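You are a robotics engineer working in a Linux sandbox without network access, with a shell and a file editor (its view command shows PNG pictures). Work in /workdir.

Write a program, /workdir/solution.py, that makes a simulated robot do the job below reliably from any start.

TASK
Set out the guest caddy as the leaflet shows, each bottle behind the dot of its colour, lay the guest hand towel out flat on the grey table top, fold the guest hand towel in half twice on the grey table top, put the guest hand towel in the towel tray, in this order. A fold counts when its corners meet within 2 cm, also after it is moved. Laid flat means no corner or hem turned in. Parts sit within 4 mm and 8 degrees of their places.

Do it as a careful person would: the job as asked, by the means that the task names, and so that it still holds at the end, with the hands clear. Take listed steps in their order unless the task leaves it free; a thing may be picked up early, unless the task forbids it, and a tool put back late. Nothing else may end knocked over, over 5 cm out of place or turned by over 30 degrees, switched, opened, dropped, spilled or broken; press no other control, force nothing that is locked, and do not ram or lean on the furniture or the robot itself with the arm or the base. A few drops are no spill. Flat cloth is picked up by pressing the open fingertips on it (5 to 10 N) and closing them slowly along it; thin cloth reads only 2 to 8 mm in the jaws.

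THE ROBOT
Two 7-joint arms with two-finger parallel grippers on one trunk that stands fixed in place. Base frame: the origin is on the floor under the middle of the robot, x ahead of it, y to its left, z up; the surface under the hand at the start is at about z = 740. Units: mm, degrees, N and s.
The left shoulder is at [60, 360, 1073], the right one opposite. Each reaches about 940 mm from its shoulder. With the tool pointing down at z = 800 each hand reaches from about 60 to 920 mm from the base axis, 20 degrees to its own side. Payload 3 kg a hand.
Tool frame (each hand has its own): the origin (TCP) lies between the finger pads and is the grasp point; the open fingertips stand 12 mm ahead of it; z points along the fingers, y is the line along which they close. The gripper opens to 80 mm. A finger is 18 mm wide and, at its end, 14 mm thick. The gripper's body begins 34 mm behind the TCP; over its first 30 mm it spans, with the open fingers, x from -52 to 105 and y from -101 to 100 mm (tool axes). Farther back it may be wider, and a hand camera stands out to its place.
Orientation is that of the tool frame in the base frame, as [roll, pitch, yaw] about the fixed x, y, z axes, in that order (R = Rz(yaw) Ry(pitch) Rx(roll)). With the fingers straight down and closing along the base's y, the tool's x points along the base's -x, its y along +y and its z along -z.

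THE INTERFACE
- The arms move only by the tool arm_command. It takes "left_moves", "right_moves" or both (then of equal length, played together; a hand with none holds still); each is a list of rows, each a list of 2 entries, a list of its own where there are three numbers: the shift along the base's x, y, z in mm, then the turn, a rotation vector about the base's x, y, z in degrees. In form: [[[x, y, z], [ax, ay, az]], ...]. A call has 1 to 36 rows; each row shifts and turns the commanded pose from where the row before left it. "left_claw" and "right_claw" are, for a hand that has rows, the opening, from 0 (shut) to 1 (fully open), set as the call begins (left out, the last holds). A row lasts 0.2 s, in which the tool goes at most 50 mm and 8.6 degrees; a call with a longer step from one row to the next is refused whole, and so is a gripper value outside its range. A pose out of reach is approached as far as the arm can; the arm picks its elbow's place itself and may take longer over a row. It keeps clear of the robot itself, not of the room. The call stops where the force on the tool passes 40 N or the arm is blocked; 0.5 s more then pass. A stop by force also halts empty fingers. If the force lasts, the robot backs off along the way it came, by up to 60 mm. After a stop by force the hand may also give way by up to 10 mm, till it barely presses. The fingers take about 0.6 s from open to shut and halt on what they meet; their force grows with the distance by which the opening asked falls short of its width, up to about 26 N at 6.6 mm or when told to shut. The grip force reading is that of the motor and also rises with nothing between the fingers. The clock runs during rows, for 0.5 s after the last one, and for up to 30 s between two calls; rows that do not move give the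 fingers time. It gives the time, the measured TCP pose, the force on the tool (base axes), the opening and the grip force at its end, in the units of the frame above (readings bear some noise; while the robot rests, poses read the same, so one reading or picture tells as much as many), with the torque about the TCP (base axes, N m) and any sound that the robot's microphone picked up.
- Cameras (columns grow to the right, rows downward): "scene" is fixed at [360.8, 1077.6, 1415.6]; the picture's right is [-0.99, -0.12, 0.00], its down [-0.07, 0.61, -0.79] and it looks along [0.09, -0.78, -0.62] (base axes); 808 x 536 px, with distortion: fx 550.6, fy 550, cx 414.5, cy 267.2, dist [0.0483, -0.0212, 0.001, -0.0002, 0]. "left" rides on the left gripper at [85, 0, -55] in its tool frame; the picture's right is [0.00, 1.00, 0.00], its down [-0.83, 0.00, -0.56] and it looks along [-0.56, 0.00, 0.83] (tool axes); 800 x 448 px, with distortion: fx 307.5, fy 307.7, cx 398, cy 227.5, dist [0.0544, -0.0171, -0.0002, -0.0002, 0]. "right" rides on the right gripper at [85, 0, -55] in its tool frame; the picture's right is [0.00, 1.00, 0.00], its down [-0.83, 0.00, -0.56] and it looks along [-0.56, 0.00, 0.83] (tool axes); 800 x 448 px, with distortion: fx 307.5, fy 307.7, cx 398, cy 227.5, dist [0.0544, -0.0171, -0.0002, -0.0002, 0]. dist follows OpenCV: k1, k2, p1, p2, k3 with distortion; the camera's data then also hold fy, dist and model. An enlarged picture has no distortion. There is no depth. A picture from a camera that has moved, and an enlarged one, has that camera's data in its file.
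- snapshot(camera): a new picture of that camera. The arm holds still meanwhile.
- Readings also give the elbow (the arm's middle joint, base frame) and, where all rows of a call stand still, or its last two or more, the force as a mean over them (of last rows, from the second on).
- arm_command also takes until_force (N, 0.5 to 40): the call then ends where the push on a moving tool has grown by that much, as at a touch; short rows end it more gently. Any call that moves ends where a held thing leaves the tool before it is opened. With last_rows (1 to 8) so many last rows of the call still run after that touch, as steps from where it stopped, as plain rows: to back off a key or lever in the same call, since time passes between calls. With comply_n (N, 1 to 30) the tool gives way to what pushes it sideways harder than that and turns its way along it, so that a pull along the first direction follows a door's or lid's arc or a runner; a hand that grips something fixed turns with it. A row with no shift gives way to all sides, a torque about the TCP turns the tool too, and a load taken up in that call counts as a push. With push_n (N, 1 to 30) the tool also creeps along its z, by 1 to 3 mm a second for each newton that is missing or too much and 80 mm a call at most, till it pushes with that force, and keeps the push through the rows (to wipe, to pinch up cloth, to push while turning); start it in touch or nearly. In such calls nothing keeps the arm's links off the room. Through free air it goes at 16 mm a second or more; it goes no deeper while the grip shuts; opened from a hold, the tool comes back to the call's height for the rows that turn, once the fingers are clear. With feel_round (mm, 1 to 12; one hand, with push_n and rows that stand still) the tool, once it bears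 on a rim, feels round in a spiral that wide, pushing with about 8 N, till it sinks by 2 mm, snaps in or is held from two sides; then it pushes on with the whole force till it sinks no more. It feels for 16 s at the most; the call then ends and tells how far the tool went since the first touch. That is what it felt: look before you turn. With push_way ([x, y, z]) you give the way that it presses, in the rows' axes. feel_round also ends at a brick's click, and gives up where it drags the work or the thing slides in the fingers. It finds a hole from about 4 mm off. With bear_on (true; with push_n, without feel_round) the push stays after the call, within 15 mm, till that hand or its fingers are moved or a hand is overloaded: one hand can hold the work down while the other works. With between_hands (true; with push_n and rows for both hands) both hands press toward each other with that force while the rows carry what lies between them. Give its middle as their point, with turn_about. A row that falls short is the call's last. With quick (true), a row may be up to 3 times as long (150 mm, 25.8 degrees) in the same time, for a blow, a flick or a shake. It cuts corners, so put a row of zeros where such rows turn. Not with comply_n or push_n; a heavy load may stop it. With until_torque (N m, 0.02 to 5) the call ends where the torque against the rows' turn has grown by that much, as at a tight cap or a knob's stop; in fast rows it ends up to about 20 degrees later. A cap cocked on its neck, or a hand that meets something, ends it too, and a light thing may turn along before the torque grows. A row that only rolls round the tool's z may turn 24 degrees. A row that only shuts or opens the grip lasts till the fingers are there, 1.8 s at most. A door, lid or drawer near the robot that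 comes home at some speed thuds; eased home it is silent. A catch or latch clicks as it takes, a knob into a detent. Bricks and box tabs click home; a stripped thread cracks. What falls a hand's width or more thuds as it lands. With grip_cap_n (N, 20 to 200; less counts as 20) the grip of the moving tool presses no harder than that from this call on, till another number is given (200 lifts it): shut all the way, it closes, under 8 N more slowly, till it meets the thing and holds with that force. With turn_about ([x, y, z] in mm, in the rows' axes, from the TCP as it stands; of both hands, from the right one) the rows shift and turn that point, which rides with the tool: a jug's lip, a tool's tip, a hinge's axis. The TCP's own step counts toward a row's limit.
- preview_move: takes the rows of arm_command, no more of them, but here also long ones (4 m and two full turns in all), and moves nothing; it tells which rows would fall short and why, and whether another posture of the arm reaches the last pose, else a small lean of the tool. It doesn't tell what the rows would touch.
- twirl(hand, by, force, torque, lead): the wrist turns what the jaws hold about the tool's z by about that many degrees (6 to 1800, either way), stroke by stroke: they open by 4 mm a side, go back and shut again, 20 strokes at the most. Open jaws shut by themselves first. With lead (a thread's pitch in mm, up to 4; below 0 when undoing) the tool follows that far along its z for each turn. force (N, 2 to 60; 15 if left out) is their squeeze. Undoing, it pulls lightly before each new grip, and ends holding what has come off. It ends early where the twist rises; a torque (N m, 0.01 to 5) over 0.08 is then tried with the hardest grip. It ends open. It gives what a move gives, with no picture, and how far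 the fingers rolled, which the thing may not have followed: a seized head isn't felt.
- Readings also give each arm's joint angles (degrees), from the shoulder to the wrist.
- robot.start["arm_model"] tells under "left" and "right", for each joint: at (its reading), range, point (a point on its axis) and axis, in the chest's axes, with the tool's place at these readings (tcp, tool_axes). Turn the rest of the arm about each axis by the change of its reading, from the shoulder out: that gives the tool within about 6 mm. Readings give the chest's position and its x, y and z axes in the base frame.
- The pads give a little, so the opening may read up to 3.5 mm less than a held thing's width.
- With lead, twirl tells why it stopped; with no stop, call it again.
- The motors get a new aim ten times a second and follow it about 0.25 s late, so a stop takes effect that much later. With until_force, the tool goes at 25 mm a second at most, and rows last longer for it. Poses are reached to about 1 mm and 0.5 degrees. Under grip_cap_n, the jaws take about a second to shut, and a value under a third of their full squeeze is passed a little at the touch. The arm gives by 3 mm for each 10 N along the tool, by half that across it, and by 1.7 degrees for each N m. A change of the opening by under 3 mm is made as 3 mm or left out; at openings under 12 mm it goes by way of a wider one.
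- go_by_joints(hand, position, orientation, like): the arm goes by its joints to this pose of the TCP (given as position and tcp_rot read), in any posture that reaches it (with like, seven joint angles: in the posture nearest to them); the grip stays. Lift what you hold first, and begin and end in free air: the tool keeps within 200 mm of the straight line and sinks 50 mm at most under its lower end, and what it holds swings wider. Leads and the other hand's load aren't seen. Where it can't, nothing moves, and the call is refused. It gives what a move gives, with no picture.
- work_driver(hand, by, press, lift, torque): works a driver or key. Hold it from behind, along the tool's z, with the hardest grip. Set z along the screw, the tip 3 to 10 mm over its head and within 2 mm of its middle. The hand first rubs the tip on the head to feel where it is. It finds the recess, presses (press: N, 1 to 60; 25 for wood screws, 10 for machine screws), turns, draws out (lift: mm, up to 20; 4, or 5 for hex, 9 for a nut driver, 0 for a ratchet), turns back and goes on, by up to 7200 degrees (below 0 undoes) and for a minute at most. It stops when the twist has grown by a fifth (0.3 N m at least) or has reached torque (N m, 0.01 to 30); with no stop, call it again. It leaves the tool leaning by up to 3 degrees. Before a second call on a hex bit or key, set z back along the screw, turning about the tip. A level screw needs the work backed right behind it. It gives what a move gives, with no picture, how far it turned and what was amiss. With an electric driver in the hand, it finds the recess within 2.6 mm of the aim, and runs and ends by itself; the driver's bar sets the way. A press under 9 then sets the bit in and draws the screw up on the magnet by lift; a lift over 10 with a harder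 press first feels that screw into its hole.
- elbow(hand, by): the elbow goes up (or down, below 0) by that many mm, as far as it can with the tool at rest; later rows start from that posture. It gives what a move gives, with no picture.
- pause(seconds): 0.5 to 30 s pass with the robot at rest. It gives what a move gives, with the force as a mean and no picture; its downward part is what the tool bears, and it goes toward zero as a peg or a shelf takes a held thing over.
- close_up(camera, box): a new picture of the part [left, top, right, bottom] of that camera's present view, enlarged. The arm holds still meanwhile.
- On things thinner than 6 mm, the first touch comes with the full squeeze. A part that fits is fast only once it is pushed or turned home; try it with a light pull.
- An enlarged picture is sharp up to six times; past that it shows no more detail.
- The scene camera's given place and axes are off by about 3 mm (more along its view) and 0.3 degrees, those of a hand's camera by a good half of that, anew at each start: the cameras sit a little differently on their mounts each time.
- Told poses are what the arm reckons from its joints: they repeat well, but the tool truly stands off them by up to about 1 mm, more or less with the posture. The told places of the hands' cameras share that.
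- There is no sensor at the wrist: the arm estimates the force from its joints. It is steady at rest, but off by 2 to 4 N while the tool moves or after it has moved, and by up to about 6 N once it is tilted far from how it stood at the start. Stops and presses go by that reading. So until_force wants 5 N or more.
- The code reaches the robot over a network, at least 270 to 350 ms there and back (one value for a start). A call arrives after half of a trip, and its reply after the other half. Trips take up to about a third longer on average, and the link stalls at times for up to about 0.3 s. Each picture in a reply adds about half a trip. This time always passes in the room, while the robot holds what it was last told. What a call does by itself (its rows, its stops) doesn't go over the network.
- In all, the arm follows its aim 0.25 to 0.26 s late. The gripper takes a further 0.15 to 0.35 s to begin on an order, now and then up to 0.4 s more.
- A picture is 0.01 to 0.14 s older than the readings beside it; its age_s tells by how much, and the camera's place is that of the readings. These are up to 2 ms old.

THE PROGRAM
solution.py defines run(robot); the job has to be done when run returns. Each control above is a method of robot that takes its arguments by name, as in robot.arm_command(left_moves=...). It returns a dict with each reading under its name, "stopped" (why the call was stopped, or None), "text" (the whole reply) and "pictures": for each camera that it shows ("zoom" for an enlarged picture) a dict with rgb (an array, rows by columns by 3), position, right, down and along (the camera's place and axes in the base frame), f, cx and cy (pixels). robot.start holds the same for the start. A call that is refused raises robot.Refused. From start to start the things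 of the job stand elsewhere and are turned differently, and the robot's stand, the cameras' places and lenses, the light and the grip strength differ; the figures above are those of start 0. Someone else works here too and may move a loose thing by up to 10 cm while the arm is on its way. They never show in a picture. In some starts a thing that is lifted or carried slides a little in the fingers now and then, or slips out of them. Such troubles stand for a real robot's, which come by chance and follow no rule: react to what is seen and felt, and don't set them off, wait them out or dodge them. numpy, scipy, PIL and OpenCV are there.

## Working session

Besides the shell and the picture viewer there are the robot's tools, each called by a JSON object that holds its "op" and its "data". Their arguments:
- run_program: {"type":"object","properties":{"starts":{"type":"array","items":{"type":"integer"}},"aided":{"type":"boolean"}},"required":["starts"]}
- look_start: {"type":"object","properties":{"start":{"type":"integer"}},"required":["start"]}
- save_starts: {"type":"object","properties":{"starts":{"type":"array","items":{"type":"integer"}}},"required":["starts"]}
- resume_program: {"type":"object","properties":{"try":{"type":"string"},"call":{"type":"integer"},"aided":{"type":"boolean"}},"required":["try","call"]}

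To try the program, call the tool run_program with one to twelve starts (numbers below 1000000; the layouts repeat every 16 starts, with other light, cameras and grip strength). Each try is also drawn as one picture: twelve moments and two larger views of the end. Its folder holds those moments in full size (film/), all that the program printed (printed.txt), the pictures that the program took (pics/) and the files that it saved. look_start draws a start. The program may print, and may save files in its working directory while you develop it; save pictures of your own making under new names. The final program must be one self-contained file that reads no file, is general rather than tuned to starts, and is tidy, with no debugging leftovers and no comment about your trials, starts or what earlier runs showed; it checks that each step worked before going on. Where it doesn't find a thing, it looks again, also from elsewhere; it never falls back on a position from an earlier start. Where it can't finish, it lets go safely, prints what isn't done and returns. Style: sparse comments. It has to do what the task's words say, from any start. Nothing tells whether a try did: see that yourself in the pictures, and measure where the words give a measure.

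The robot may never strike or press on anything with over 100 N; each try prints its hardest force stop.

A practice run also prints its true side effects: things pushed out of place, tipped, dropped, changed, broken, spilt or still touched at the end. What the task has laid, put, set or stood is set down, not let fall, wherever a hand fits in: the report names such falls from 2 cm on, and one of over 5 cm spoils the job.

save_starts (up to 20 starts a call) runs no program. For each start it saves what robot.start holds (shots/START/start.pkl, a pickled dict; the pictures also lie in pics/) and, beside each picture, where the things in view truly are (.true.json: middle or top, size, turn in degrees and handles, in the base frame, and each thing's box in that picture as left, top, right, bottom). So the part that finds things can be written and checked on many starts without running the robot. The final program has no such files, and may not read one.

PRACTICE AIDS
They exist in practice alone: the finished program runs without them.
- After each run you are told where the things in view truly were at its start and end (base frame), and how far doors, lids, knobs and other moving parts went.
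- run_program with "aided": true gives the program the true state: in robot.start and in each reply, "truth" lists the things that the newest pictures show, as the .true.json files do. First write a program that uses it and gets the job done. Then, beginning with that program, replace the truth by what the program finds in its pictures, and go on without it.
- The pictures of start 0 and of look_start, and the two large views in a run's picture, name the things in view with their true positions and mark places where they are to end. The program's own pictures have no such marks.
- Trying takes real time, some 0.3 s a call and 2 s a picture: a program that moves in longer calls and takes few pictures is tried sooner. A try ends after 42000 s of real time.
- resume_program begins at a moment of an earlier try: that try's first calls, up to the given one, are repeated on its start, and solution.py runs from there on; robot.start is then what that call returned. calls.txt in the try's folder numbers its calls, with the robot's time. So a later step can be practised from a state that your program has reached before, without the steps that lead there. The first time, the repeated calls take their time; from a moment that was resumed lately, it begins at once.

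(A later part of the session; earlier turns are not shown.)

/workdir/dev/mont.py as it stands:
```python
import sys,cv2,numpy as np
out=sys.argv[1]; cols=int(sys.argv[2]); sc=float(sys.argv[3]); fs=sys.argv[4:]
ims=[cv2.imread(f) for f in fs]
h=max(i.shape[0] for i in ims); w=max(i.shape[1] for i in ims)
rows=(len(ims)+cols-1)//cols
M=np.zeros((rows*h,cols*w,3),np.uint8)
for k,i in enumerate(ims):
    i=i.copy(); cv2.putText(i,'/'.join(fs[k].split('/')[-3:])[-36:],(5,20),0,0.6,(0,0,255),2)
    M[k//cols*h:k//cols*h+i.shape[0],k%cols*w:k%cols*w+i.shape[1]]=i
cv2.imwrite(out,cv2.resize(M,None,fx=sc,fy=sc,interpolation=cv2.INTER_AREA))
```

View /workdir/dev/a.png

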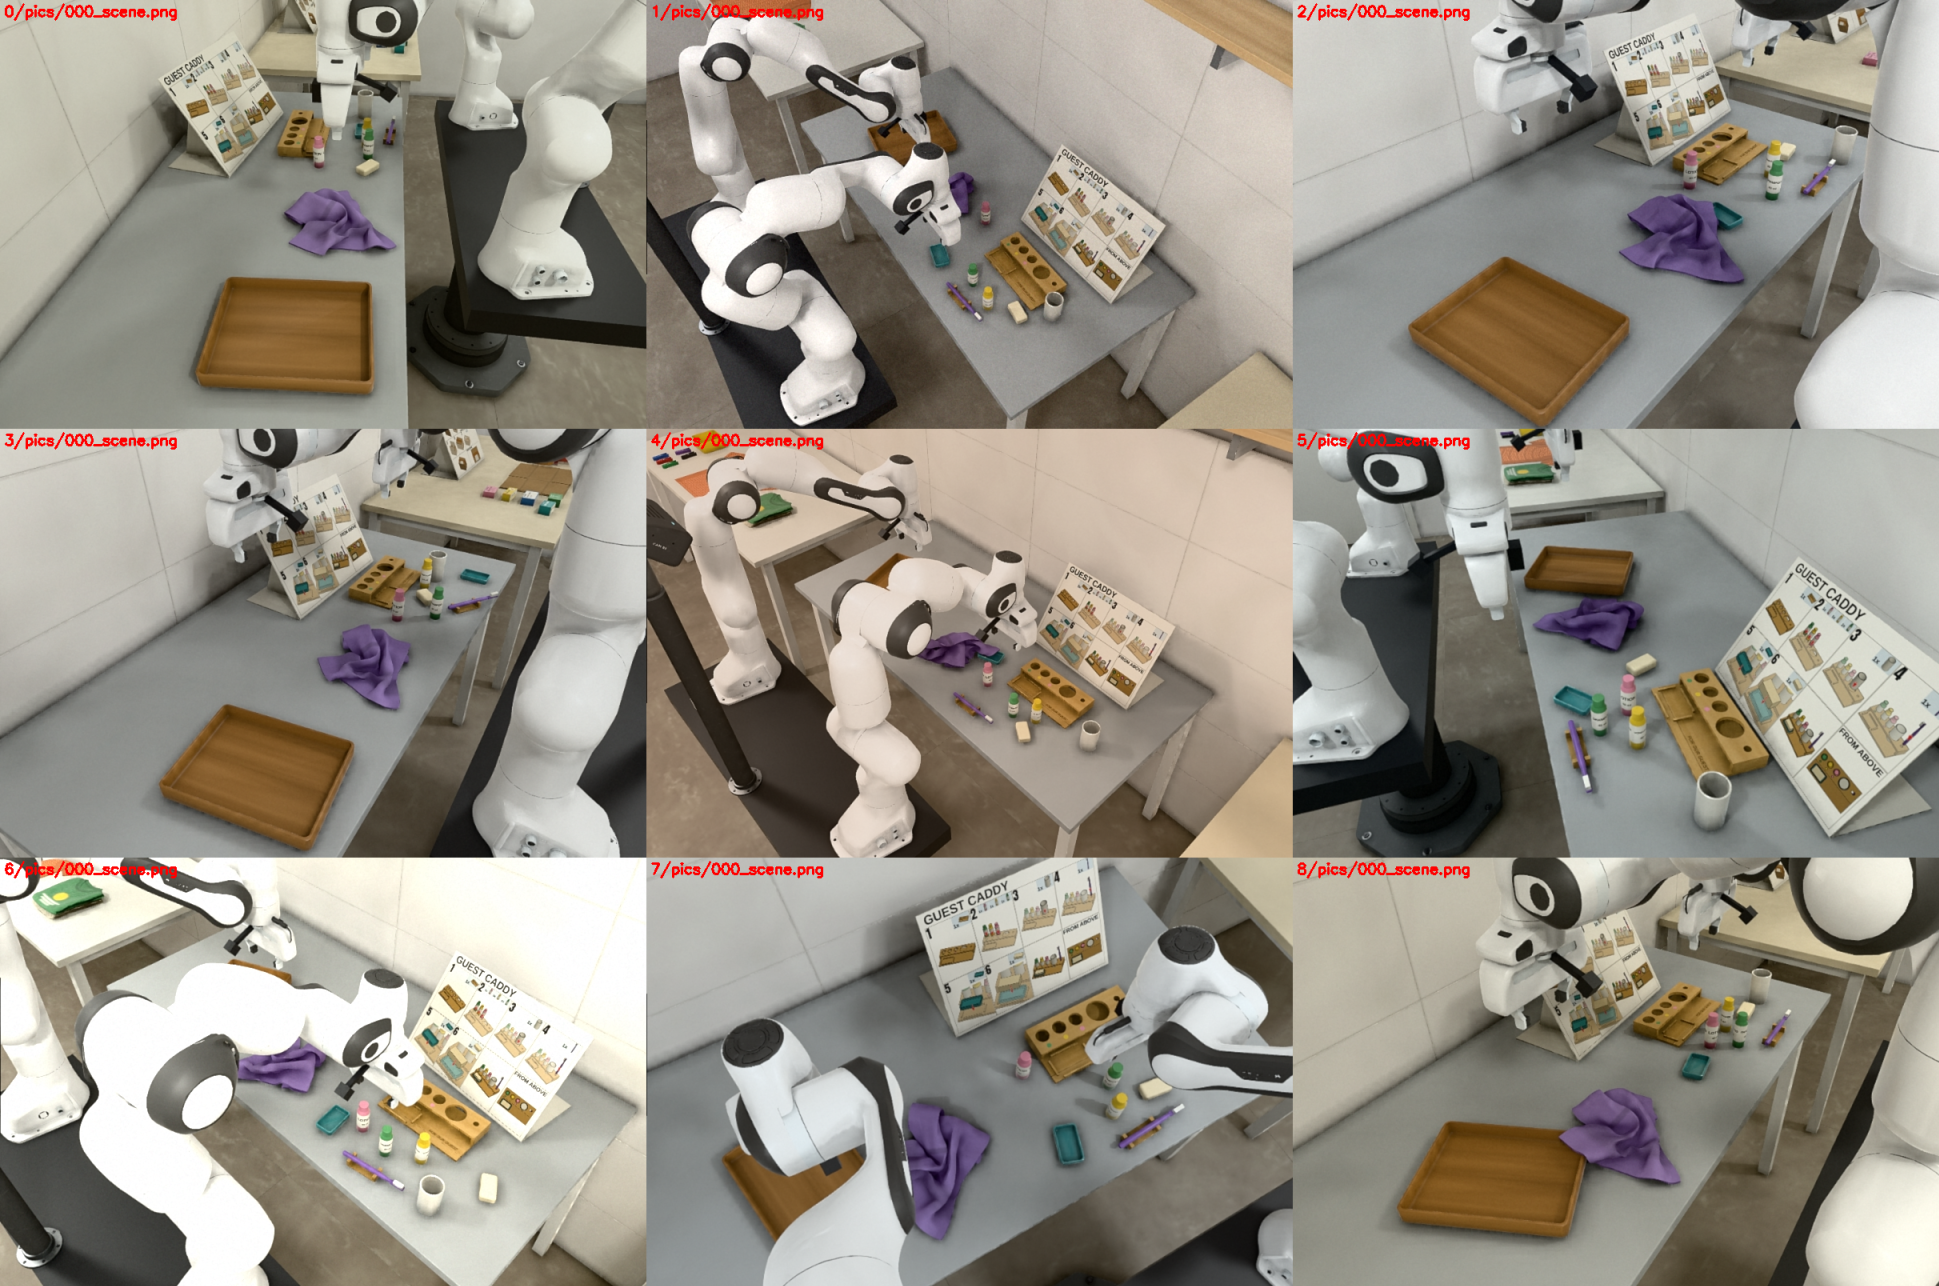

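View /workdir/dev/b.png

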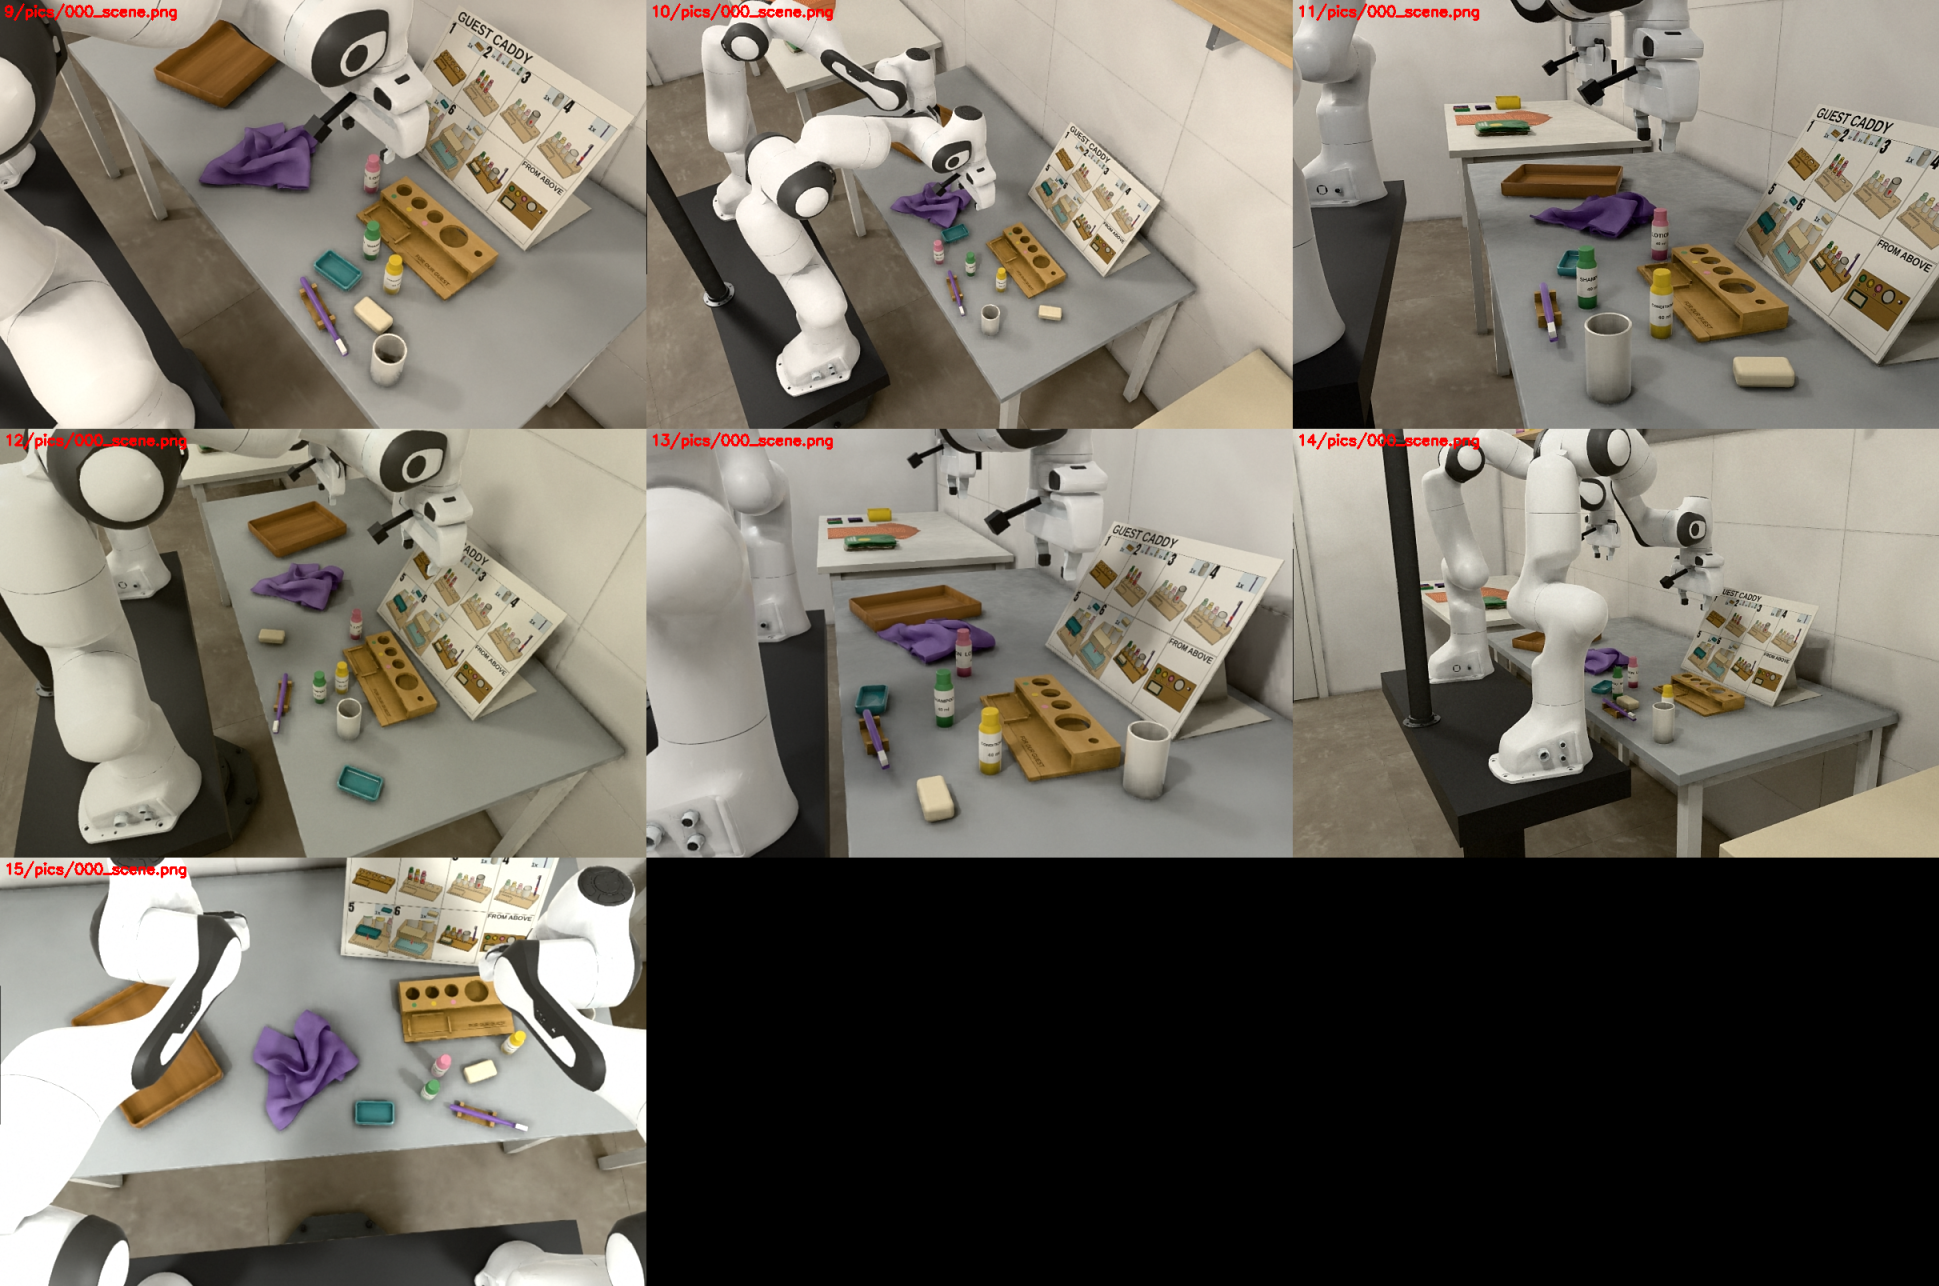

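```bash
cd /workdir; python3 dev/mont.py dev/a.png 3 0.8 shots/{0..15}/pics/000_right.png; python3 - <<'E'
import pickle
for s in range(16):
    d=pickle.load(open(f'shots/{s}/start.pkl','rb'))
    print(s,d['left_position'],d['right_position'],d['left_tcp_rot'],d['chest position'],d['right_joint angles'], d['left_joint angles'],d['arm_model']['right']['point'][0])
    for c,p in d['pictures'].items(): print('    ',c,p['rgb'].shape,p['f'],p['cx'],p['cy'],p['position'],p['along'],p['dist'])
E
cat > solution.py <<'E'
import numpy as np
def run(robot):
    r=robot.close_up(camera='scene',box=[410,0,690,200])
    print(r['text'])
    r=robot.close_up(camera='scene',box=[480,130,680,260])
    print({k:v for k,v in r['pictures']['zoom'].items() if k!='rgb'}, r['pictures']['zoom']['rgb'].shape)
E
```

```text
0 [444.4, 276.2, 1019.1] [408.2, -44.2, 1062.8] [180.0, -0.1, 179.9] [0.0, -0.0, 1072.9] [36.4, -12.7, 5.6, 134.0, 1.4, 58.6, 41.1] [5.6, -23.3, 6.7, 150.9, 3.4, 52.4, 9.6] [60.0, -360.0, 0.0]
     scene (536, 808, 3) 550.6 414.5 267.2 [ 360.8 1077.6 1415.6] [ 0.0947 -0.7801 -0.6184] [ 0.0483 -0.0212  0.001  -0.0002  0.    ]
     right (448, 800, 3) 307.5 398.0 227.5 [ 322.1  -44.  1118.4] [ 0.5614 -0.0009 -0.8276] [ 0.0544 -0.0171 -0.0002 -0.0002  0.    ]
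     left (448, 800, 3) 307.5 398.0 227.5 [ 358.6  276.7 1074.2] [ 0.5603 -0.0012 -0.8283] [ 0.0544 -0.0171 -0.0002 -0.0002  0.    ]
1 [591.2, 135.8, 991.4] [431.1, -283.3, 1057.4] [180.0, 0.0, 180.0] [0.1, -0.1, 1073.2] [7.2, -29.1, 4.3, 149.7, 2.4, 59.4, 9.7] [18.1, 9.9, 4.9, 118.3, -1.1, 51.9, 23.6] [60.0, -360.0, 0.0]
     scene (536, 808, 3) 719.7 414.5 267.2 [  -16.3 -1150.5  2233.5] [ 0.3615  0.5437 -0.7574] [ 0.0483 -0.0212  0.001  -0.0002  0.    ]
     right (448, 800, 3) 307.5 398.0 227.5 [ 345.4 -284.1 1113.2] [ 0.5612 -0.0024 -0.8277] [ 0.0544 -0.0171 -0.0002 -0.0002  0.    ]
     left (448, 800, 3) 307.5 398.0 227.5 [ 505.   135.6 1046.6] [ 0.5609 -0.0025 -0.8279] [ 0.0544 -0.0171 -0.0002 -0.0002  0.    ]
2 [643.4, 230.1, 1066.9] [565.0, -330.0, 1033.5] [180.0, 0.0, -180.0] [0.0, -0.1, 1073.0] [0.1, -4.6, 3.2, 129.9, 0.3, 54.7, 3.2] [7.1, 8.8, 5.7, 107.9, -1.0, 63.4, 13.2] [60.0, -360.0, 0.0]
     scene (536, 808, 3) 670.8 414.5 267.2 [  46.3  745.  1418.1] [ 0.5247 -0.6356 -0.5664] [ 0.0483 -0.0212  0.001  -0.0002  0.    ]
     right (448, 800, 3) 307.5 398.0 227.5 [ 479.5 -329.9 1088.9] [ 5.627e-01 -5.000e-04 -8.267e-01] [ 0.0544 -0.0171 -0.0002 -0.0002  0.    ]
     left (448, 800, 3) 307.5 398.0 227.5 [ 557.9  230.5 1122.1] [ 5.619e-01 -4.000e-04 -8.272e-01] [ 0.0544 -0.0171 -0.0002 -0.0002  0.    ]
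3 [627.1, 292.2, 1084.5] [580.5, -219.7, 1055.4] [-180.0, 0.0, -180.0] [-0.1, 0.1, 1073.0] [11.0, -0.5, 4.1, 121.5, 0.0, 58.9, 15.2] [3.5, 3.4, 3.3, 112.3, -0.2, 64.4, 6.9] [60.0, -360.0, 0.0]
     scene (536, 808, 3) 592.8 414.5 267.2 [  93.4  928.7 1463.2] [ 0.4117 -0.6871 -0.5986] [ 0.0483 -0.0212  0.001  -0.0002  0.    ]
     right (448, 800, 3) 307.5 398.0 227.5 [ 494.9 -219.6 1110.9] [ 0.5625 -0.0014 -0.8268] [ 0.0544 -0.0171 -0.0002 -0.0002  0.    ]
     left (448, 800, 3) 307.5 398.0 227.5 [ 541.2  292.6 1139.7] [ 5.610e-01 -5.000e-04 -8.278e-01] [ 0.0544 -0.0171 -0.0002 -0.0002  0.    ]
4 [614.5, 220.4, 1076.8] [571.5, -271.6, 1009.1] [180.0, 0.0, 180.0] [-0.1, -0.1, 1073.0] [5.6, -0.6, 4.3, 129.0, 0.1, 51.6, 9.8] [9.3, 3.9, 4.9, 112.9, -0.4, 63.3, 14.4] [60.0, -360.0, 0.0]
     scene (536, 808, 3) 719.7 414.5 267.2 [ -300.1 -1102.4  2139.9] [ 0.4874  0.533  -0.6917] [ 0.0483 -0.0212  0.001  -0.0002  0.    ]
     right (448, 800, 3) 307.5 398.0 227.5 [ 486.8 -272.4 1064.7] [ 0.5606 -0.0012 -0.8281] [ 0.0544 -0.0171 -0.0002 -0.0002  0.    ]
     left (448, 800, 3) 307.5 398.0 227.5 [ 529.   219.4 1131.8] [ 5.612e-01 -7.000e-04 -8.277e-01] [ 0.0544 -0.0171 -0.0002 -0.0002  0.    ]
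5 [540.8, 10.1, 1088.8] [344.4, -468.3, 1052.2] [-180.0, 0.0, -180.0] [0.0, 0.1, 1073.0] [-1.8, -47.0, -18.2, 160.7, -14.5, 65.5, -8.3] [29.3, 7.4, 7.1, 106.5, -1.0, 66.1, 36.7] [60.0, -360.0, 0.0]
     scene (536, 808, 3) 588.5 414.5 267.2 [  361.  -1144.1  1440.8] [ 0.226   0.7664 -0.6014] [ 0.0483 -0.0212  0.001  -0.0002  0.    ]
     right (448, 800, 3) 307.5 398.0 227.5 [ 259.9 -467.9 1107.8] [ 5.635e-01  4.000e-04 -8.262e-01] [ 0.0544 -0.0171 -0.0002 -0.0002  0.    ]
     left (448, 800, 3) 307.5 398.0 227.5 [ 456.7   10.2 1144. ] [ 5.633e-01  5.000e-04 -8.262e-01] [ 0.0544 -0.0171 -0.0002 -0.0002  0.    ]
6 [584.5, 122.6, 1047.7] [479.1, -343.2, 1000.2] [180.0, 0.0, -180.0] [-0.1, 0.0, 1073.1] [0.0, -16.6, 2.3, 148.0, 0.9, 48.6, 1.6] [19.6, 6.0, 4.9, 114.5, -0.6, 59.5, 24.8] [60.0, -360.0, 0.0]
     scene (536, 808, 3) 719.7 414.5 267.2 [-140.4 -844.9 1877.1] [ 0.4903  0.4931 -0.7186] [ 0.0483 -0.0212  0.001  -0.0002  0.    ]
     right (448, 800, 3) 307.5 398.0 227.5 [ 394.  -343.9 1056.1] [ 5.618e-01 -3.000e-04 -8.273e-01] [ 0.0544 -0.0171 -0.0002 -0.0002  0.    ]
     left (448, 800, 3) 307.5 398.0 227.5 [ 499.2  122.  1102.7] [ 5.618e-01 -3.000e-04 -8.273e-01] [ 0.0544 -0.0171 -0.0002 -0.0002  0.    ]
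7 [605.1, 333.6, 1051.1] [494.5, -205.8, 1009.6] [180.0, 0.0, -179.9] [-0.1, 0.1, 1072.9] [14.0, -10.3, 5.5, 140.0, 1.3, 50.3, 18.6] [2.8, 0.8, 0.0, 120.6, -0.1, 58.6, 2.9] [60.0, -360.0, 0.0]
     scene (536, 808, 3) 714.3 414.5 267.2 [ 223.   254.8 1908.3] [ 0.3578 -0.198  -0.9126] [ 0.0483 -0.0212  0.001  -0.0002  0.    ]
     right (448, 800, 3) 307.5 398.0 227.5 [ 409.1 -206.5 1065.2] [ 5.618e-01 -7.000e-04 -8.273e-01] [ 0.0544 -0.0171 -0.0002 -0.0002  0.    ]
     left (448, 800, 3) 307.5 398.0 227.5 [ 519.4  333.2 1106. ] [ 0.5623  0.0012 -0.827 ] [ 0.0544 -0.0171 -0.0002 -0.0002  0.    ]
8 [601.3, 258.6, 1071.0] [560.6, -240.6, 1016.9] [-180.0, 0.0, 179.9] [0.1, 0.0, 1073.0] [8.8, -2.0, 4.6, 129.3, 0.2, 52.6, 13.3] [7.8, 0.6, 2.8, 117.8, 0.0, 61.6, 10.6] [60.0, -360.0, 0.0]
     scene (536, 808, 3) 667.4 414.5 267.2 [ 104.9  798.9 1498.5] [ 0.4308 -0.6679 -0.6069] [ 0.0483 -0.0212  0.001  -0.0002  0.    ]
     right (448, 800, 3) 307.5 398.0 227.5 [ 474.8 -241.  1072.6] [ 5.622e-01  8.000e-04 -8.270e-01] [ 0.0544 -0.0171 -0.0002 -0.0002  0.    ]
     left (448, 800, 3) 307.5 398.0 227.5 [ 515.4  258.7 1126.2] [ 5.622e-01  2.000e-04 -8.270e-01] [ 0.0544 -0.0171 -0.0002 -0.0002  0.    ]
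9 [642.1, 154.4, 1021.5] [529.1, -301.1, 1030.9] [-180.0, 0.0, 180.0] [-0.1, -0.1, 1073.0] [3.1, -10.1, 4.0, 136.3, 0.9, 53.7, 6.4] [15.4, 14.5, 4.4, 107.0, -1.3, 58.6, 20.4] [60.0, -360.0, 0.0]
     scene (536, 808, 3) 673.3 414.5 267.2 [ 111.8 -753.3 1590.1] [ 0.3916  0.5022 -0.771 ] [ 0.0483 -0.0212  0.001  -0.0002  0.    ]
     right (448, 800, 3) 307.5 398.0 227.5 [ 443.  -301.2 1086.6] [ 0.5609  0.0017 -0.8279] [ 0.0544 -0.0171 -0.0002 -0.0002  0.    ]
     left (448, 800, 3) 307.5 398.0 227.5 [ 556.5  154.7 1076.8] [ 0.5607  0.0014 -0.828 ] [ 0.0544 -0.0171 -0.0002 -0.0002  0.    ]
10 [594.2, 105.4, 987.7] [542.8, -282.6, 1052.4] [180.0, 0.0, 179.9] [-0.0, 0.2, 1073.2] [4.8, -8.8, 4.3, 131.6, 0.6, 57.2, 8.5] [19.6, 12.6, 6.2, 115.0, -1.7, 52.4, 26.5] [60.0, -360.0, 0.0]
     scene (536, 808, 3) 719.7 414.5 267.2 [   -7.7 -1265.9  2182.3] [ 0.3447  0.5892 -0.7308] [ 0.0483 -0.0212  0.001  -0.0002  0.    ]
     right (448, 800, 3) 307.5 398.0 227.5 [ 458.1 -282.  1108.1] [ 0.5636 -0.0013 -0.8262] [ 0.0544 -0.0171 -0.0002 -0.0002  0.    ]
     left (448, 800, 3) 307.5 398.0 227.5 [ 509.9  106.2 1042.9] [ 0.5621 -0.0019 -0.8271] [ 0.0544 -0.0171 -0.0002 -0.0002  0.    ]
11 [603.5, 109.6, 992.2] [566.4, -383.7, 988.4] [180.0, 0.0, -180.0] [-0.1, 0.1, 1073.0] [-2.8, -0.8, 0.1, 132.7, 0.0, 48.1, -2.6] [19.2, 13.3, 5.8, 113.3, -1.6, 53.5, 25.8] [60.0, -360.0, 0.0]
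     scene (536, 808, 3) 698.1 414.5 267.2 [  287.1 -1125.8  1128.8] [ 0.2879  0.907  -0.3074] [ 0.0483 -0.0212  0.001  -0.0002  0.    ]
     right (448, 800, 3) 307.5 398.0 227.5 [ 481.5 -384.6 1043.8] [ 0.563  -0.0009 -0.8265] [ 0.0544 -0.0171 -0.0002 -0.0002  0.    ]
     left (448, 800, 3) 307.5 398.0 227.5 [ 518.2  109.  1047.4] [ 0.5622 -0.001  -0.827 ] [ 0.0544 -0.0171 -0.0002 -0.0002  0.    ]
12 [612.3, 234.1, 995.1] [634.4, -248.1, 1086.9] [180.0, 0.0, -180.0] [-0.1, -0.1, 1073.1] [6.3, 5.8, 5.0, 108.8, -0.6, 65.4, 11.5] [8.6, 8.0, 4.3, 120.2, -0.8, 51.8, 13.4] [60.0, -360.0, 0.0]
     scene (536, 808, 3) 527.0 414.5 267.2 [ 241.6 -843.1 1549.6] [ 0.2348  0.6581 -0.7154] [ 0.0483 -0.0212  0.001  -0.0002  0.    ]
     right (448, 800, 3) 307.5 398.0 227.5 [ 550.4 -248.1 1142.6] [ 5.620e-01  7.000e-04 -8.272e-01] [ 0.0544 -0.0171 -0.0002 -0.0002  0.    ]
     left (448, 800, 3) 307.5 398.0 227.5 [ 527.9  233.5 1050. ] [ 0.5624  0.0012 -0.8269] [ 0.0544 -0.0171 -0.0002 -0.0002  0.    ]
13 [483.3, 257.4, 1060.5] [523.5, -214.0, 993.7] [180.0, 0.0, 180.0] [-0.2, -0.0, 1073.0] [12.4, -4.7, 5.1, 136.4, 0.5, 48.3, 17.1] [5.8, -18.8, 7.5, 140.3, 2.8, 58.4, 11.3] [60.0, -360.0, 0.0]
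     scene (536, 808, 3) 666.1 414.5 267.2 [ 205.8 -946.7 1170.3] [ 0.247   0.9012 -0.3562] [ 0.0483 -0.0212  0.001  -0.0002  0.    ]
     right (448, 800, 3) 307.5 398.0 227.5 [ 437.5 -213.8 1049.5] [ 5.624e-01 -6.000e-04 -8.268e-01] [ 0.0544 -0.0171 -0.0002 -0.0002  0.    ]
     left (448, 800, 3) 307.5 398.0 227.5 [ 397.   257.7 1115.7] [ 5.621e-01 -8.000e-04 -8.271e-01] [ 0.0544 -0.0171 -0.0002 -0.0002  0.    ]
14 [542.8, 351.2, 1091.9] [551.9, -174.9, 1007.0] [-180.0, 0.0, -180.0] [-0.0, 0.1, 1072.9] [16.3, 0.6, 4.3, 127.8, -0.1, 51.6, 20.7] [0.4, -12.0, 0.6, 129.0, 0.1, 63.0, 0.9] [60.0, -360.0, 0.0]
     scene (536, 808, 3) 719.7 414.5 267.2 [ -396.4 -1451.   1306.1] [ 0.4795  0.8413 -0.2494] [ 0.0483 -0.0212  0.001  -0.0002  0.    ]
     right (448, 800, 3) 307.5 398.0 227.5 [ 466.  -174.8 1062.9] [ 0.5627 -0.     -0.8266] [ 0.0544 -0.0171 -0.0002 -0.0002  0.    ]
     left (448, 800, 3) 307.5 398.0 227.5 [ 456.9  351.7 1146.9] [ 5.631e-01  8.000e-04 -8.264e-01] [ 0.0544 -0.0171 -0.0002 -0.0002  0.    ]
15 [649.1, 208.0, 1092.1] [582.8, -369.9, 1043.2] [180.0, 0.0, 179.9] [-0.0, 0.0, 1072.9] [-1.0, -2.4, -0.1, 125.7, 0.0, 56.7, -1.0] [10.0, 9.6, 4.8, 103.1, -0.8, 67.3, 15.0] [60.0, -360.0, 0.0]
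     scene (536, 808, 3) 715.3 414.5 267.2 [ 195.2   15.6 1977.9] [ 0.2569 -0.022  -0.9662] [ 0.0483 -0.0212  0.001  -0.0002  0.    ]
     right (448, 800, 3) 307.5 398.0 227.5 [ 497.  -370.  1098.9] [ 5.611e-01 -7.000e-04 -8.278e-01] [ 0.0544 -0.0171 -0.0002 -0.0002  0.    ]
     left (448, 800, 3) 307.5 398.0 227.5 [ 563.2  208.2 1147.3] [ 5.617e-01 -4.000e-04 -8.273e-01] [ 0.0544 -0.0171 -0.0002 -0.0002  0.    ]
```

View /workdir/dev/a.png

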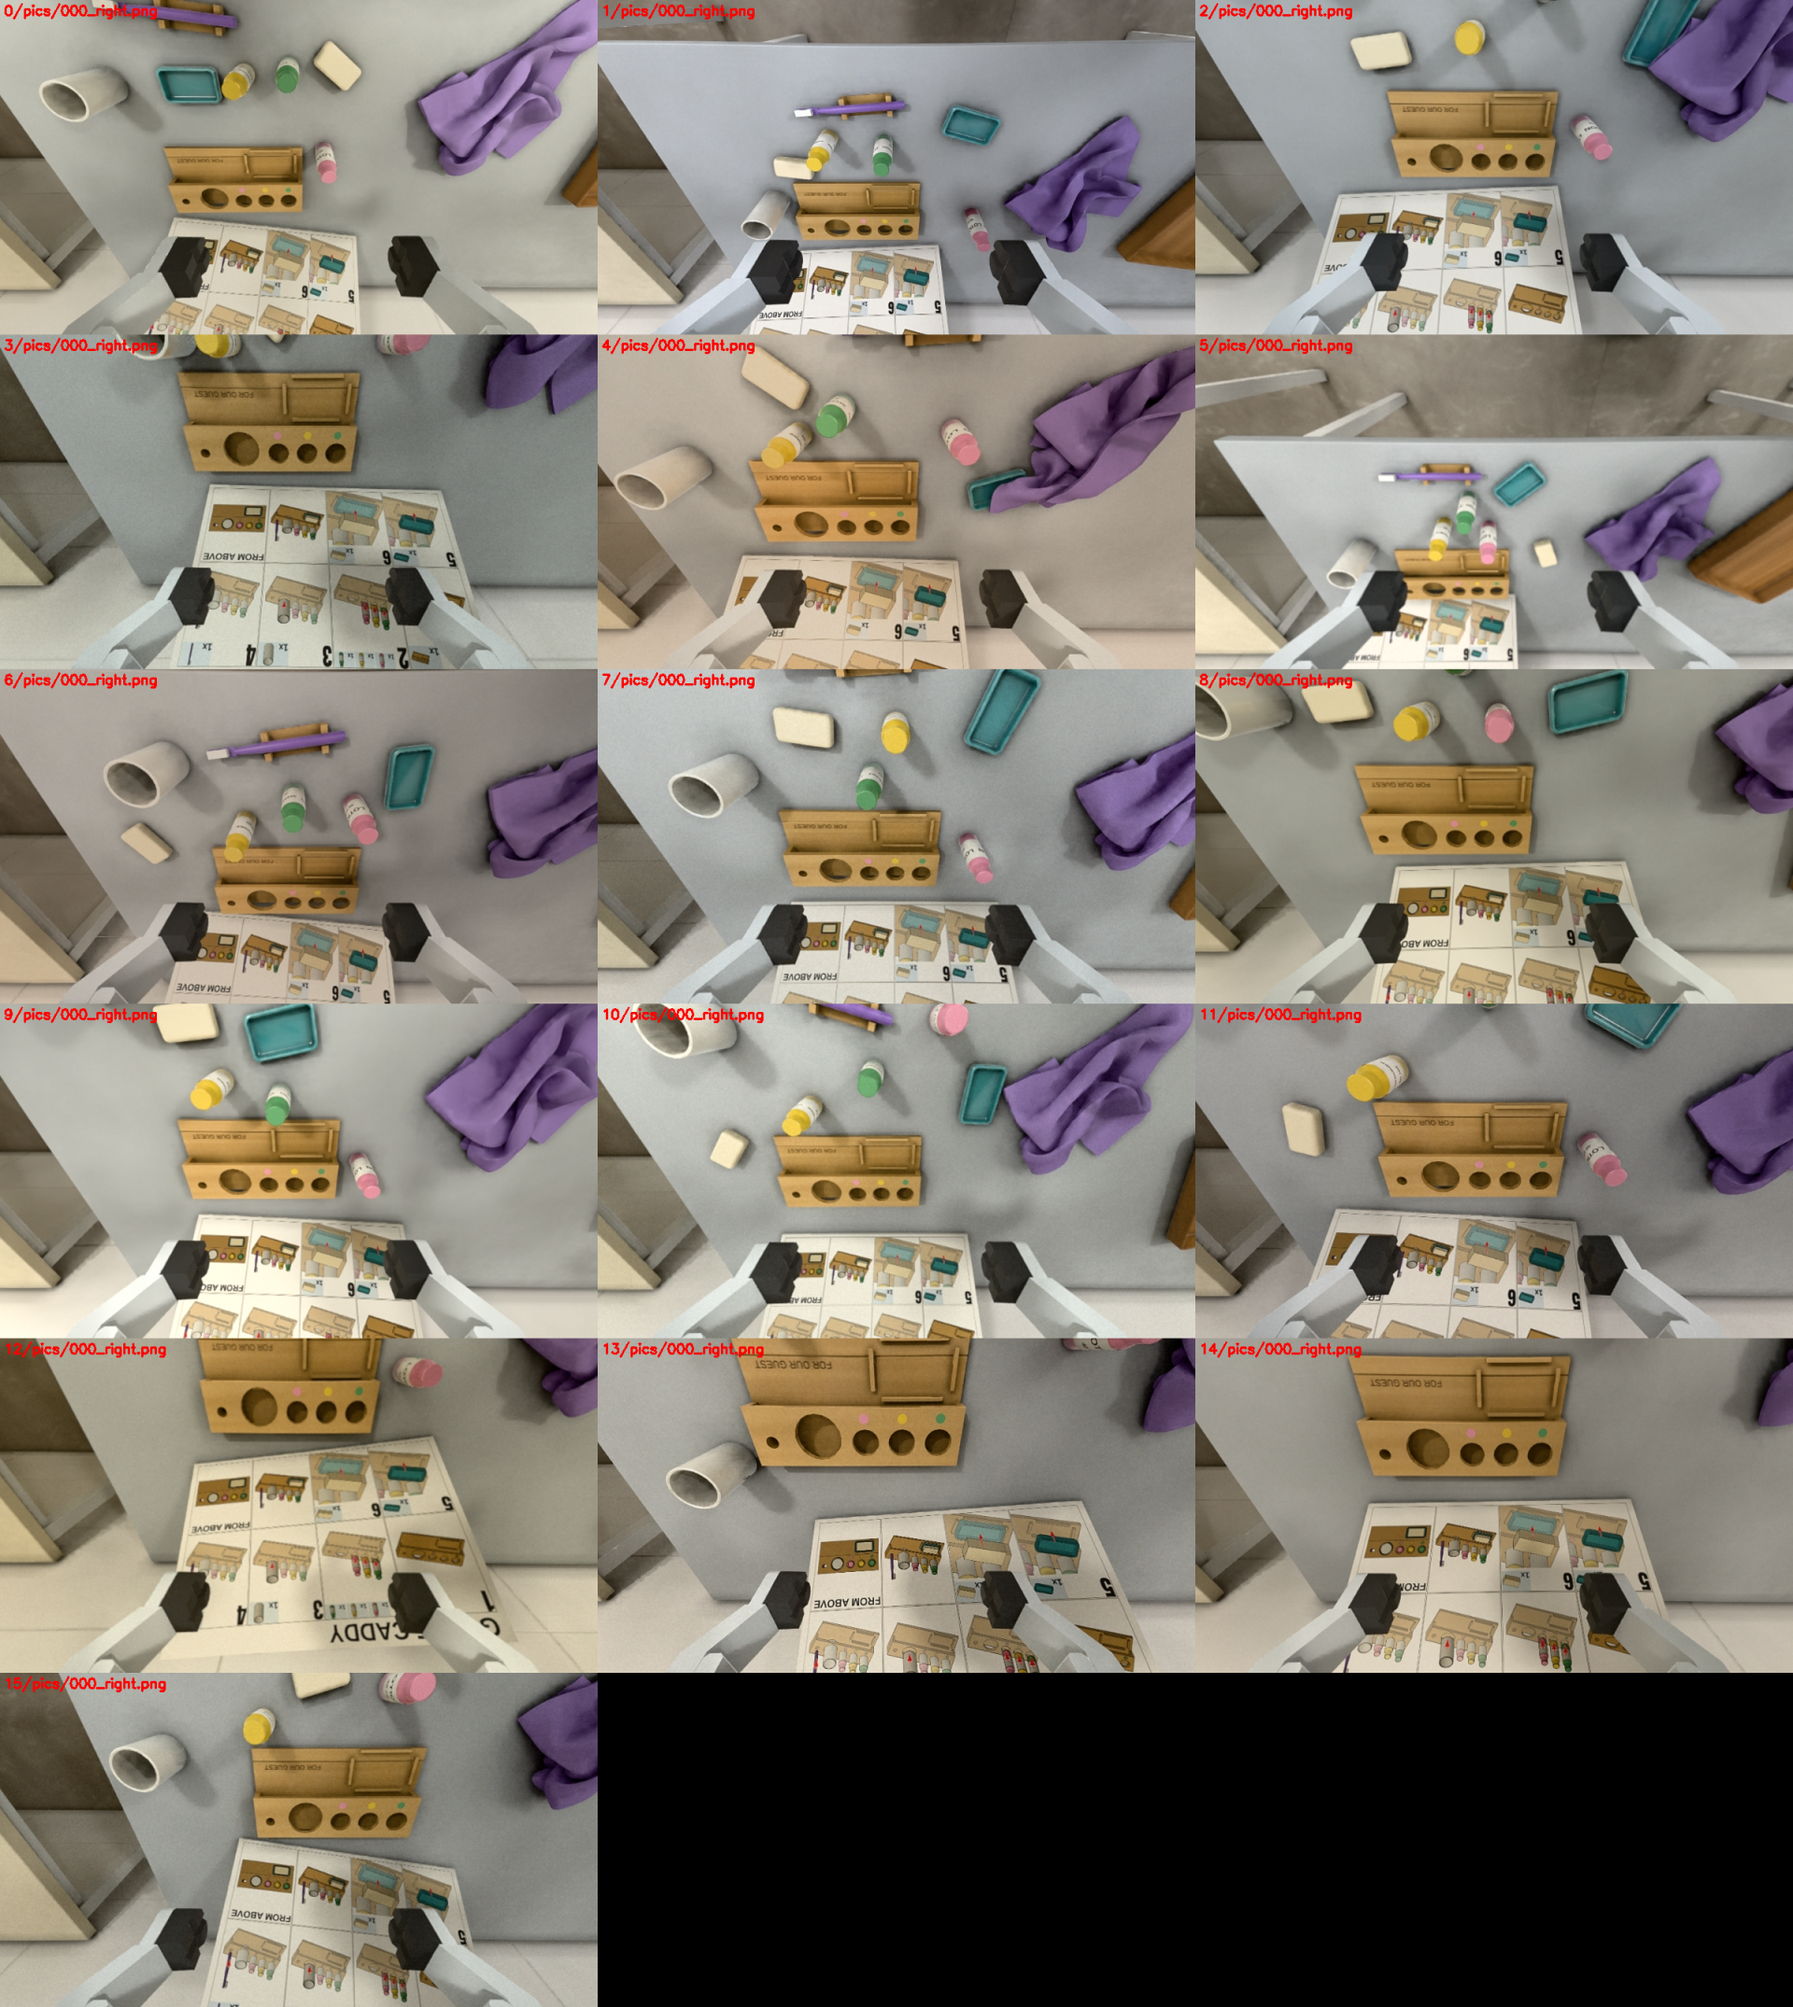

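```bash
cd /workdir; cat > solution.py <<'E'
import numpy as np
def run(robot):
    r=robot.close_up(camera='scene',box=[330,0,600,220])
    print(r['text'])
    print({k:v for k,v in r['pictures']['zoom'].items() if k!='rgb'}, r['pictures']['zoom']['rgb'].shape)
    print([a for a in dir(robot) if not a.startswith('_')])
    r=robot.close_up(camera='right',box=[200,290,560,448])
    r=robot.close_up(camera='right',box=[230,170,480,300])
    r=robot.arm_command(right_moves=[[[10,0,10],[0,-4,0]]]*10)
    print(r.keys(), r['pictures'].keys())
    print(r['text'])
    r=robot.snapshot(camera='right')
    print(r.keys(), r['pictures'].keys())
    print(r['truth'])
    r=robot.preview_move(right_moves=[[[1000,0,10],[0,-4,0]]])
    print(r)
E
```

```text
(no output)
```

{"op": "run_program", "data": {"starts": [7], "aided": true}}

```text
start 7: the program ran to its end; ended at 5 s after 6 calls; force stops 0; side effects: none; picture: runs/002_start7/film.png
truly, at the start (base frame, mm): guest shampoo bottle middle [518.0, -238.0, 786.0], turned -74.0 degrees; guest conditioner bottle middle [457.0, -206.0, 786.0], turned -107.0 degrees; guest lotion bottle middle [632.0, -84.0, 786.0], turned -81.0 degrees; guest beaker middle [518.0, -423.0, 783.0], turned -135.0 degrees; guest soap dish middle [443.0, -83.0, 748.0], turned -19.0 degrees; guest soap middle [459.0, -317.0, 751.0], turned -97.0 degrees; guest toothbrush middle [390.0, -254.0, 761.0], turned 3.0 degrees; guest hand towel middle [560.0, 168.0, 761.0], its own corners [[583.0, 101.0, 743.0], [658.0, 166.0, 743.0], [643.0, 267.0, 743.0], [399.0, 240.0, 750.0]], 31% lying open; grey table top top [688.0, 100.0, 740.0], turned -90.0 degrees; towel tray top [634.0, 421.0, 746.0], turned -79.0 degrees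; toothbrush rest middle [390.0, -230.0, 749.0], turned -87.0 degrees; guest caddy middle [642.0, -260.0, 757.0], turned -90.0 degrees; towel tray middle [634.0, 421.0, 757.0], turned -79.0 degrees; caddy leaflet middle [878.0, -207.0, 873.0], turned -90.0 degrees
truly, at the end (base frame, mm): guest shampoo bottle middle [518.0, -238.0, 786.0], turned -74.0 degrees; guest conditioner bottle middle [457.0, -206.0, 786.0], turned -107.0 degrees; guest lotion bottle middle [632.0, -84.0, 786.0], turned -81.0 degrees; guest beaker middle [518.0, -423.0, 783.0], turned -135.0 degrees; guest soap dish middle [443.0, -83.0, 748.0], turned -19.0 degrees; guest soap middle [459.0, -317.0, 751.0], turned -97.0 degrees; guest toothbrush middle [390.0, -254.0, 761.0], turned 3.0 degrees; guest hand towel middle [560.0, 168.0, 761.0], its own corners [[583.0, 101.0, 743.0], [658.0, 166.0, 743.0], [643.0, 267.0, 743.0], [399.0, 240.0, 750.0]], 31% lying open; grey table top top [688.0, 100.0, 740.0], turned -90.0 degrees; towel tray top [634.0, 421.0, 746.0], turned -79.0 degrees; towel tray middle [634.0, 421.0, 757.0], turned -79.0 degrees; guest caddy middle [642.0, -260.0, 757.0], turned -90.0 degrees; caddy leaflet middle [878.0, -207.0, 873.0], turned -90.0 degrees; toothbrush rest middle [390.0, -230.0, 749.0], turned -87.0 degrees
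p_z': [740.0, 1005.0]}, {'name': 'toothbrush rest', 'centre': [390.0, -230.0, 749.0], 'size': [80.0, 32.0, 18.0], 'yaw': -87.0, 'tilt': 0, 'foot_top_z': [740.0, 758.0]}]
{'stopped': None, 'text': 'right hand would fall short: row 1 (row 1: the arm is stretched; short by 640.0 mm and 2.0 degrees; no clear posture reaches the last pose from here)', 'right hand would fall short': 'row 1 (row 1: the arm is stretched; short by 640.0 mm and 2.0 degrees; no clear posture reaches the last pose from here)', 'truth': [{'name': 'guest shampoo bottle', 'centre': [518.0, -238.0, 786.0], 'size': [30.0, 30.0, 92.0], 'yaw': -74.0, 'tilt': 0, 'foot_top_z': [740.0, 832.0]}, {'name': 'guest conditioner bottle', 'centre': [457.0, -206.0, 786.0], 'size': [30.0, 30.0, 92.0], 'yaw': -107.0, 'tilt': 0, 'foot_top_z': [740.0, 832.0]}, {'name': 'guest lotion bottle', 'centre': [632.0, -84.0, 786.0], 'size': [30.0, 30.0, 92.0], 'yaw': -81.0, 'tilt': 0, 'foot_top_z': [740.0, 832.0]}, {'name': 'guest soap dish', 'centre': [443.0, -83.0, 748.0], 'size': [84.0, 50.0, 16.0], 'yaw': -19.0, 'tilt': 0, 'foot_top_z': [740.0, 756.0]}, {'name': 'guest soap', 'centre': [459.0, -317.0, 751.0], 'size': [66.0, 36.0, 22.0], 'yaw': -97.0, 'tilt': 0, 'foot_top_z': [740.0, 762.0]}, {'name': 'guest toothbrush', 'centre': [390.0, -254.0, 761.0], 'size': [18.0, 12.0, 168.0], 'yaw': 3.0, 'tilt': 90, 'foot_top_z': [751.0, 771.0]}, {'name': 'guest hand towel', 'centre': [560.0, 168.0, 761.0], 'corners': [[539.0, 53.0, 743.0], [678.0, 161.0, 756.0], [573.0, 290.0, 747.0], [399.0, 240.0, 750.0]], 'top_z': 807.0, 'own_corners': [[583.0, 101.0, 743.0], [658.0, 166.0, 743.0], [643.0, 267.0, 743.0], [399.0, 240.0, 750.0]], 'lies_open': 0.31}, {'name': 'grey table top', 'top': [688.0, 100.0, 740.0], 'size': [1400.0, 680.0], 'yaw':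 -90.0}, {'name': 'towel tray', 'top': [634.0, 421.0, 746.0], 'size': [206.0, 276.0], 'yaw': -79.0}, {'name': 'towel tray', 'centre': [634.0, 421.0, 757.0], 'size': [220.0, 290.0, 35.0], 'yaw': -79.0, 'tilt': 0, 'foot_top_z': [740.0, 775.0]}, {'name': 'guest caddy', 'centre': [642.0, -260.0, 757.0], 'size': [250.0, 134.0, 34.0], 'yaw': -90.0, 'tilt': 0, 'foot_top_z': [740.0, 774.0]}, {'name': 'caddy leaflet', 'centre': [878.0, -207.0, 873.0], 'size': [420.0, 193.0, 265.0], 'yaw': -90.0, 'tilt': 0, 'foot_top_z': [740.0, 1005.0]}, {'name': 'toothbrush rest', 'centre': [390.0, -230.0, 749.0], 'size': [80.0, 32.0, 18.0], 'yaw': -87.0, 'tilt': 0, 'foot_top_z': [740.0, 758.0]}], 'pictures': {}}
```

```bash
cd /workdir; ls -R runs | head -40; cat runs/002_start7/printed.txt | cut -c1-600; cat runs/002_start7/calls.txt
```

```text
runs:
002_start7

runs/002_start7:
calls.txt
film
film.png
pics
printed.txt
solution.py

runs/002_start7/film:
00_0s.png
01_0s.png
02_0s.png
03_5s.png
04_5s.png
05_5s.png
06_5s.png
07_5s.png
08_5s.png
09_5s.png
10_5s.png
11_5s.png

runs/002_start7/pics:
000_left.json
000_left.png
000_right.json
000_right.png
000_scene.json
000_scene.png
001_zoom.json
001_zoom.png
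002_zoom.json
002_zoom.png
003_zoom.json
003_zoom.png
005_right.json
005_right.png
2.46 times; it has an f, cx and cy of its own
{'position': array([ 223. ,  254.8, 1908.3]), 'right': array([-0.4842, -0.8749,  0.    ]), 'down': array([-0.7984,  0.4419, -0.4089]), 'along': array([ 0.3578, -0.198 , -0.9126]), 'f': 1758.1, 'cx': 280.1, 'cy': 654.7, 'age_s': 0.137} (539, 808, 3)
['Refused', 'start']
dict_keys(['stopped', 'text', 't', 'left_position', 'left_tcp_rot', 'left_contact_force', 'left_moment', 'left_finger_gap', 'left_grip_force', 'left_joint angles', 'left_elbow', 'right_position', 'right_tcp_rot', 'right_contact_force', 'right_moment', 'right_finger_gap', 'right_grip_force', 'right_joint angles', 'right_elbow', "right joints allow a turn about the tool's z of", 'chest position', 'chest axes', 'truth', 'pictures']) dict_keys([])
t: 4.3
left_position: [605.1, 333.6, 1051.1]
left_tcp_rot: [180.0, 0.0, -179.9]
left_contact_force: [-0.2, -0.3, 0.0]
left_moment: [0.05, 0.03, 0.01]
left_finger_gap: 79.9
left_grip_force: 0.0
left_joint angles: [2.8, 0.8, 0.0, 120.6, -0.1, 58.6, 2.9]
left_elbow: [147.1, 356.0, 1387.9]
right_position: [593.8, -206.0, 1109.3]
right_tcp_rot: [179.9, 39.9, 179.7]
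right_contact_force: [1.3, 0.6, -0.5]
right_moment: [-0.04, 0.27, 0.09]
right_finger_gap: 79.9
right_grip_force: 0.0
right_joint angles: [1.2, -13.1, 13.4, 141.1, -28.3, 14.6, 40.6]
right_elbow: [66.0, -341.1, 1399.1]
right joints allow a turn about the tool's z of: [150.0, -260.0]
chest position: [-0.1, 0.1, 1072.9]
chest axes: [[1.0, 0.0, 0.0], [0.0, 1.0, 0.0], [0.0, 0.0, 1.0]]
dict_keys(['stopped', 'text', 'taken', 'truth', 'pictures']) dict_keys(['right'])
[{'name': 'guest shampoo bottle', 'centre': [518.0, -238.0, 786.0], 'size': [30.0, 30.0, 92.0], 'yaw': -74.0, 'tilt': 0, 'foot_top_z': [740.0, 832.0]}, {'name': 'guest conditioner bottle', 'centre': [457.0, -206.0, 786.0], 'size': [30.0, 30.0, 92.0], 'yaw': -107.0, 'tilt': 0, 'foot_top_z': [740.0, 832.0]}, {'name': 'guest lotion bottle', 'centre': [632.0, -84.0, 786.0], 'size': [30.0, 30.0, 92.0], 'yaw': -81.0, 'tilt': 0, 'foot_top_z': [740.0, 832.0]}, {'name': 'guest soap dish', 'centre': [443.0, -83.0, 748.0], 'size': [84.0, 50.0, 16.0], 'yaw': -19.0, 'tilt': 0, 'foot_top_z': [740.0, 756.0]}
{'stopped': None, 'text': 'right hand would fall short: row 1 (row 1: the arm is stretched; short by 640.0 mm and 2.0 degrees; no clear posture reaches the last pose from here)', 'right hand would fall short': 'row 1 (row 1: the arm is stretched; short by 640.0 mm and 2.0 degrees; no clear posture reaches the last pose from here)', 'truth': [{'name': 'guest shampoo bottle', 'centre': [518.0, -238.0, 786.0], 'size': [30.0, 30.0, 92.0], 'yaw': -74.0, 'tilt': 0, 'foot_top_z': [740.0, 832.0]}, {'name': 'guest conditioner bottle', 'centre': [457.0, -206.0, 786.0], 'size': [30.0, 30.0, 92.0], 'yaw':
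1 0.2 s close_up
2 0.8 s close_up
3 1.3 s close_up
4 4.3 s arm_command
5 4.6 s snapshot
6 5.2 s preview_move
```

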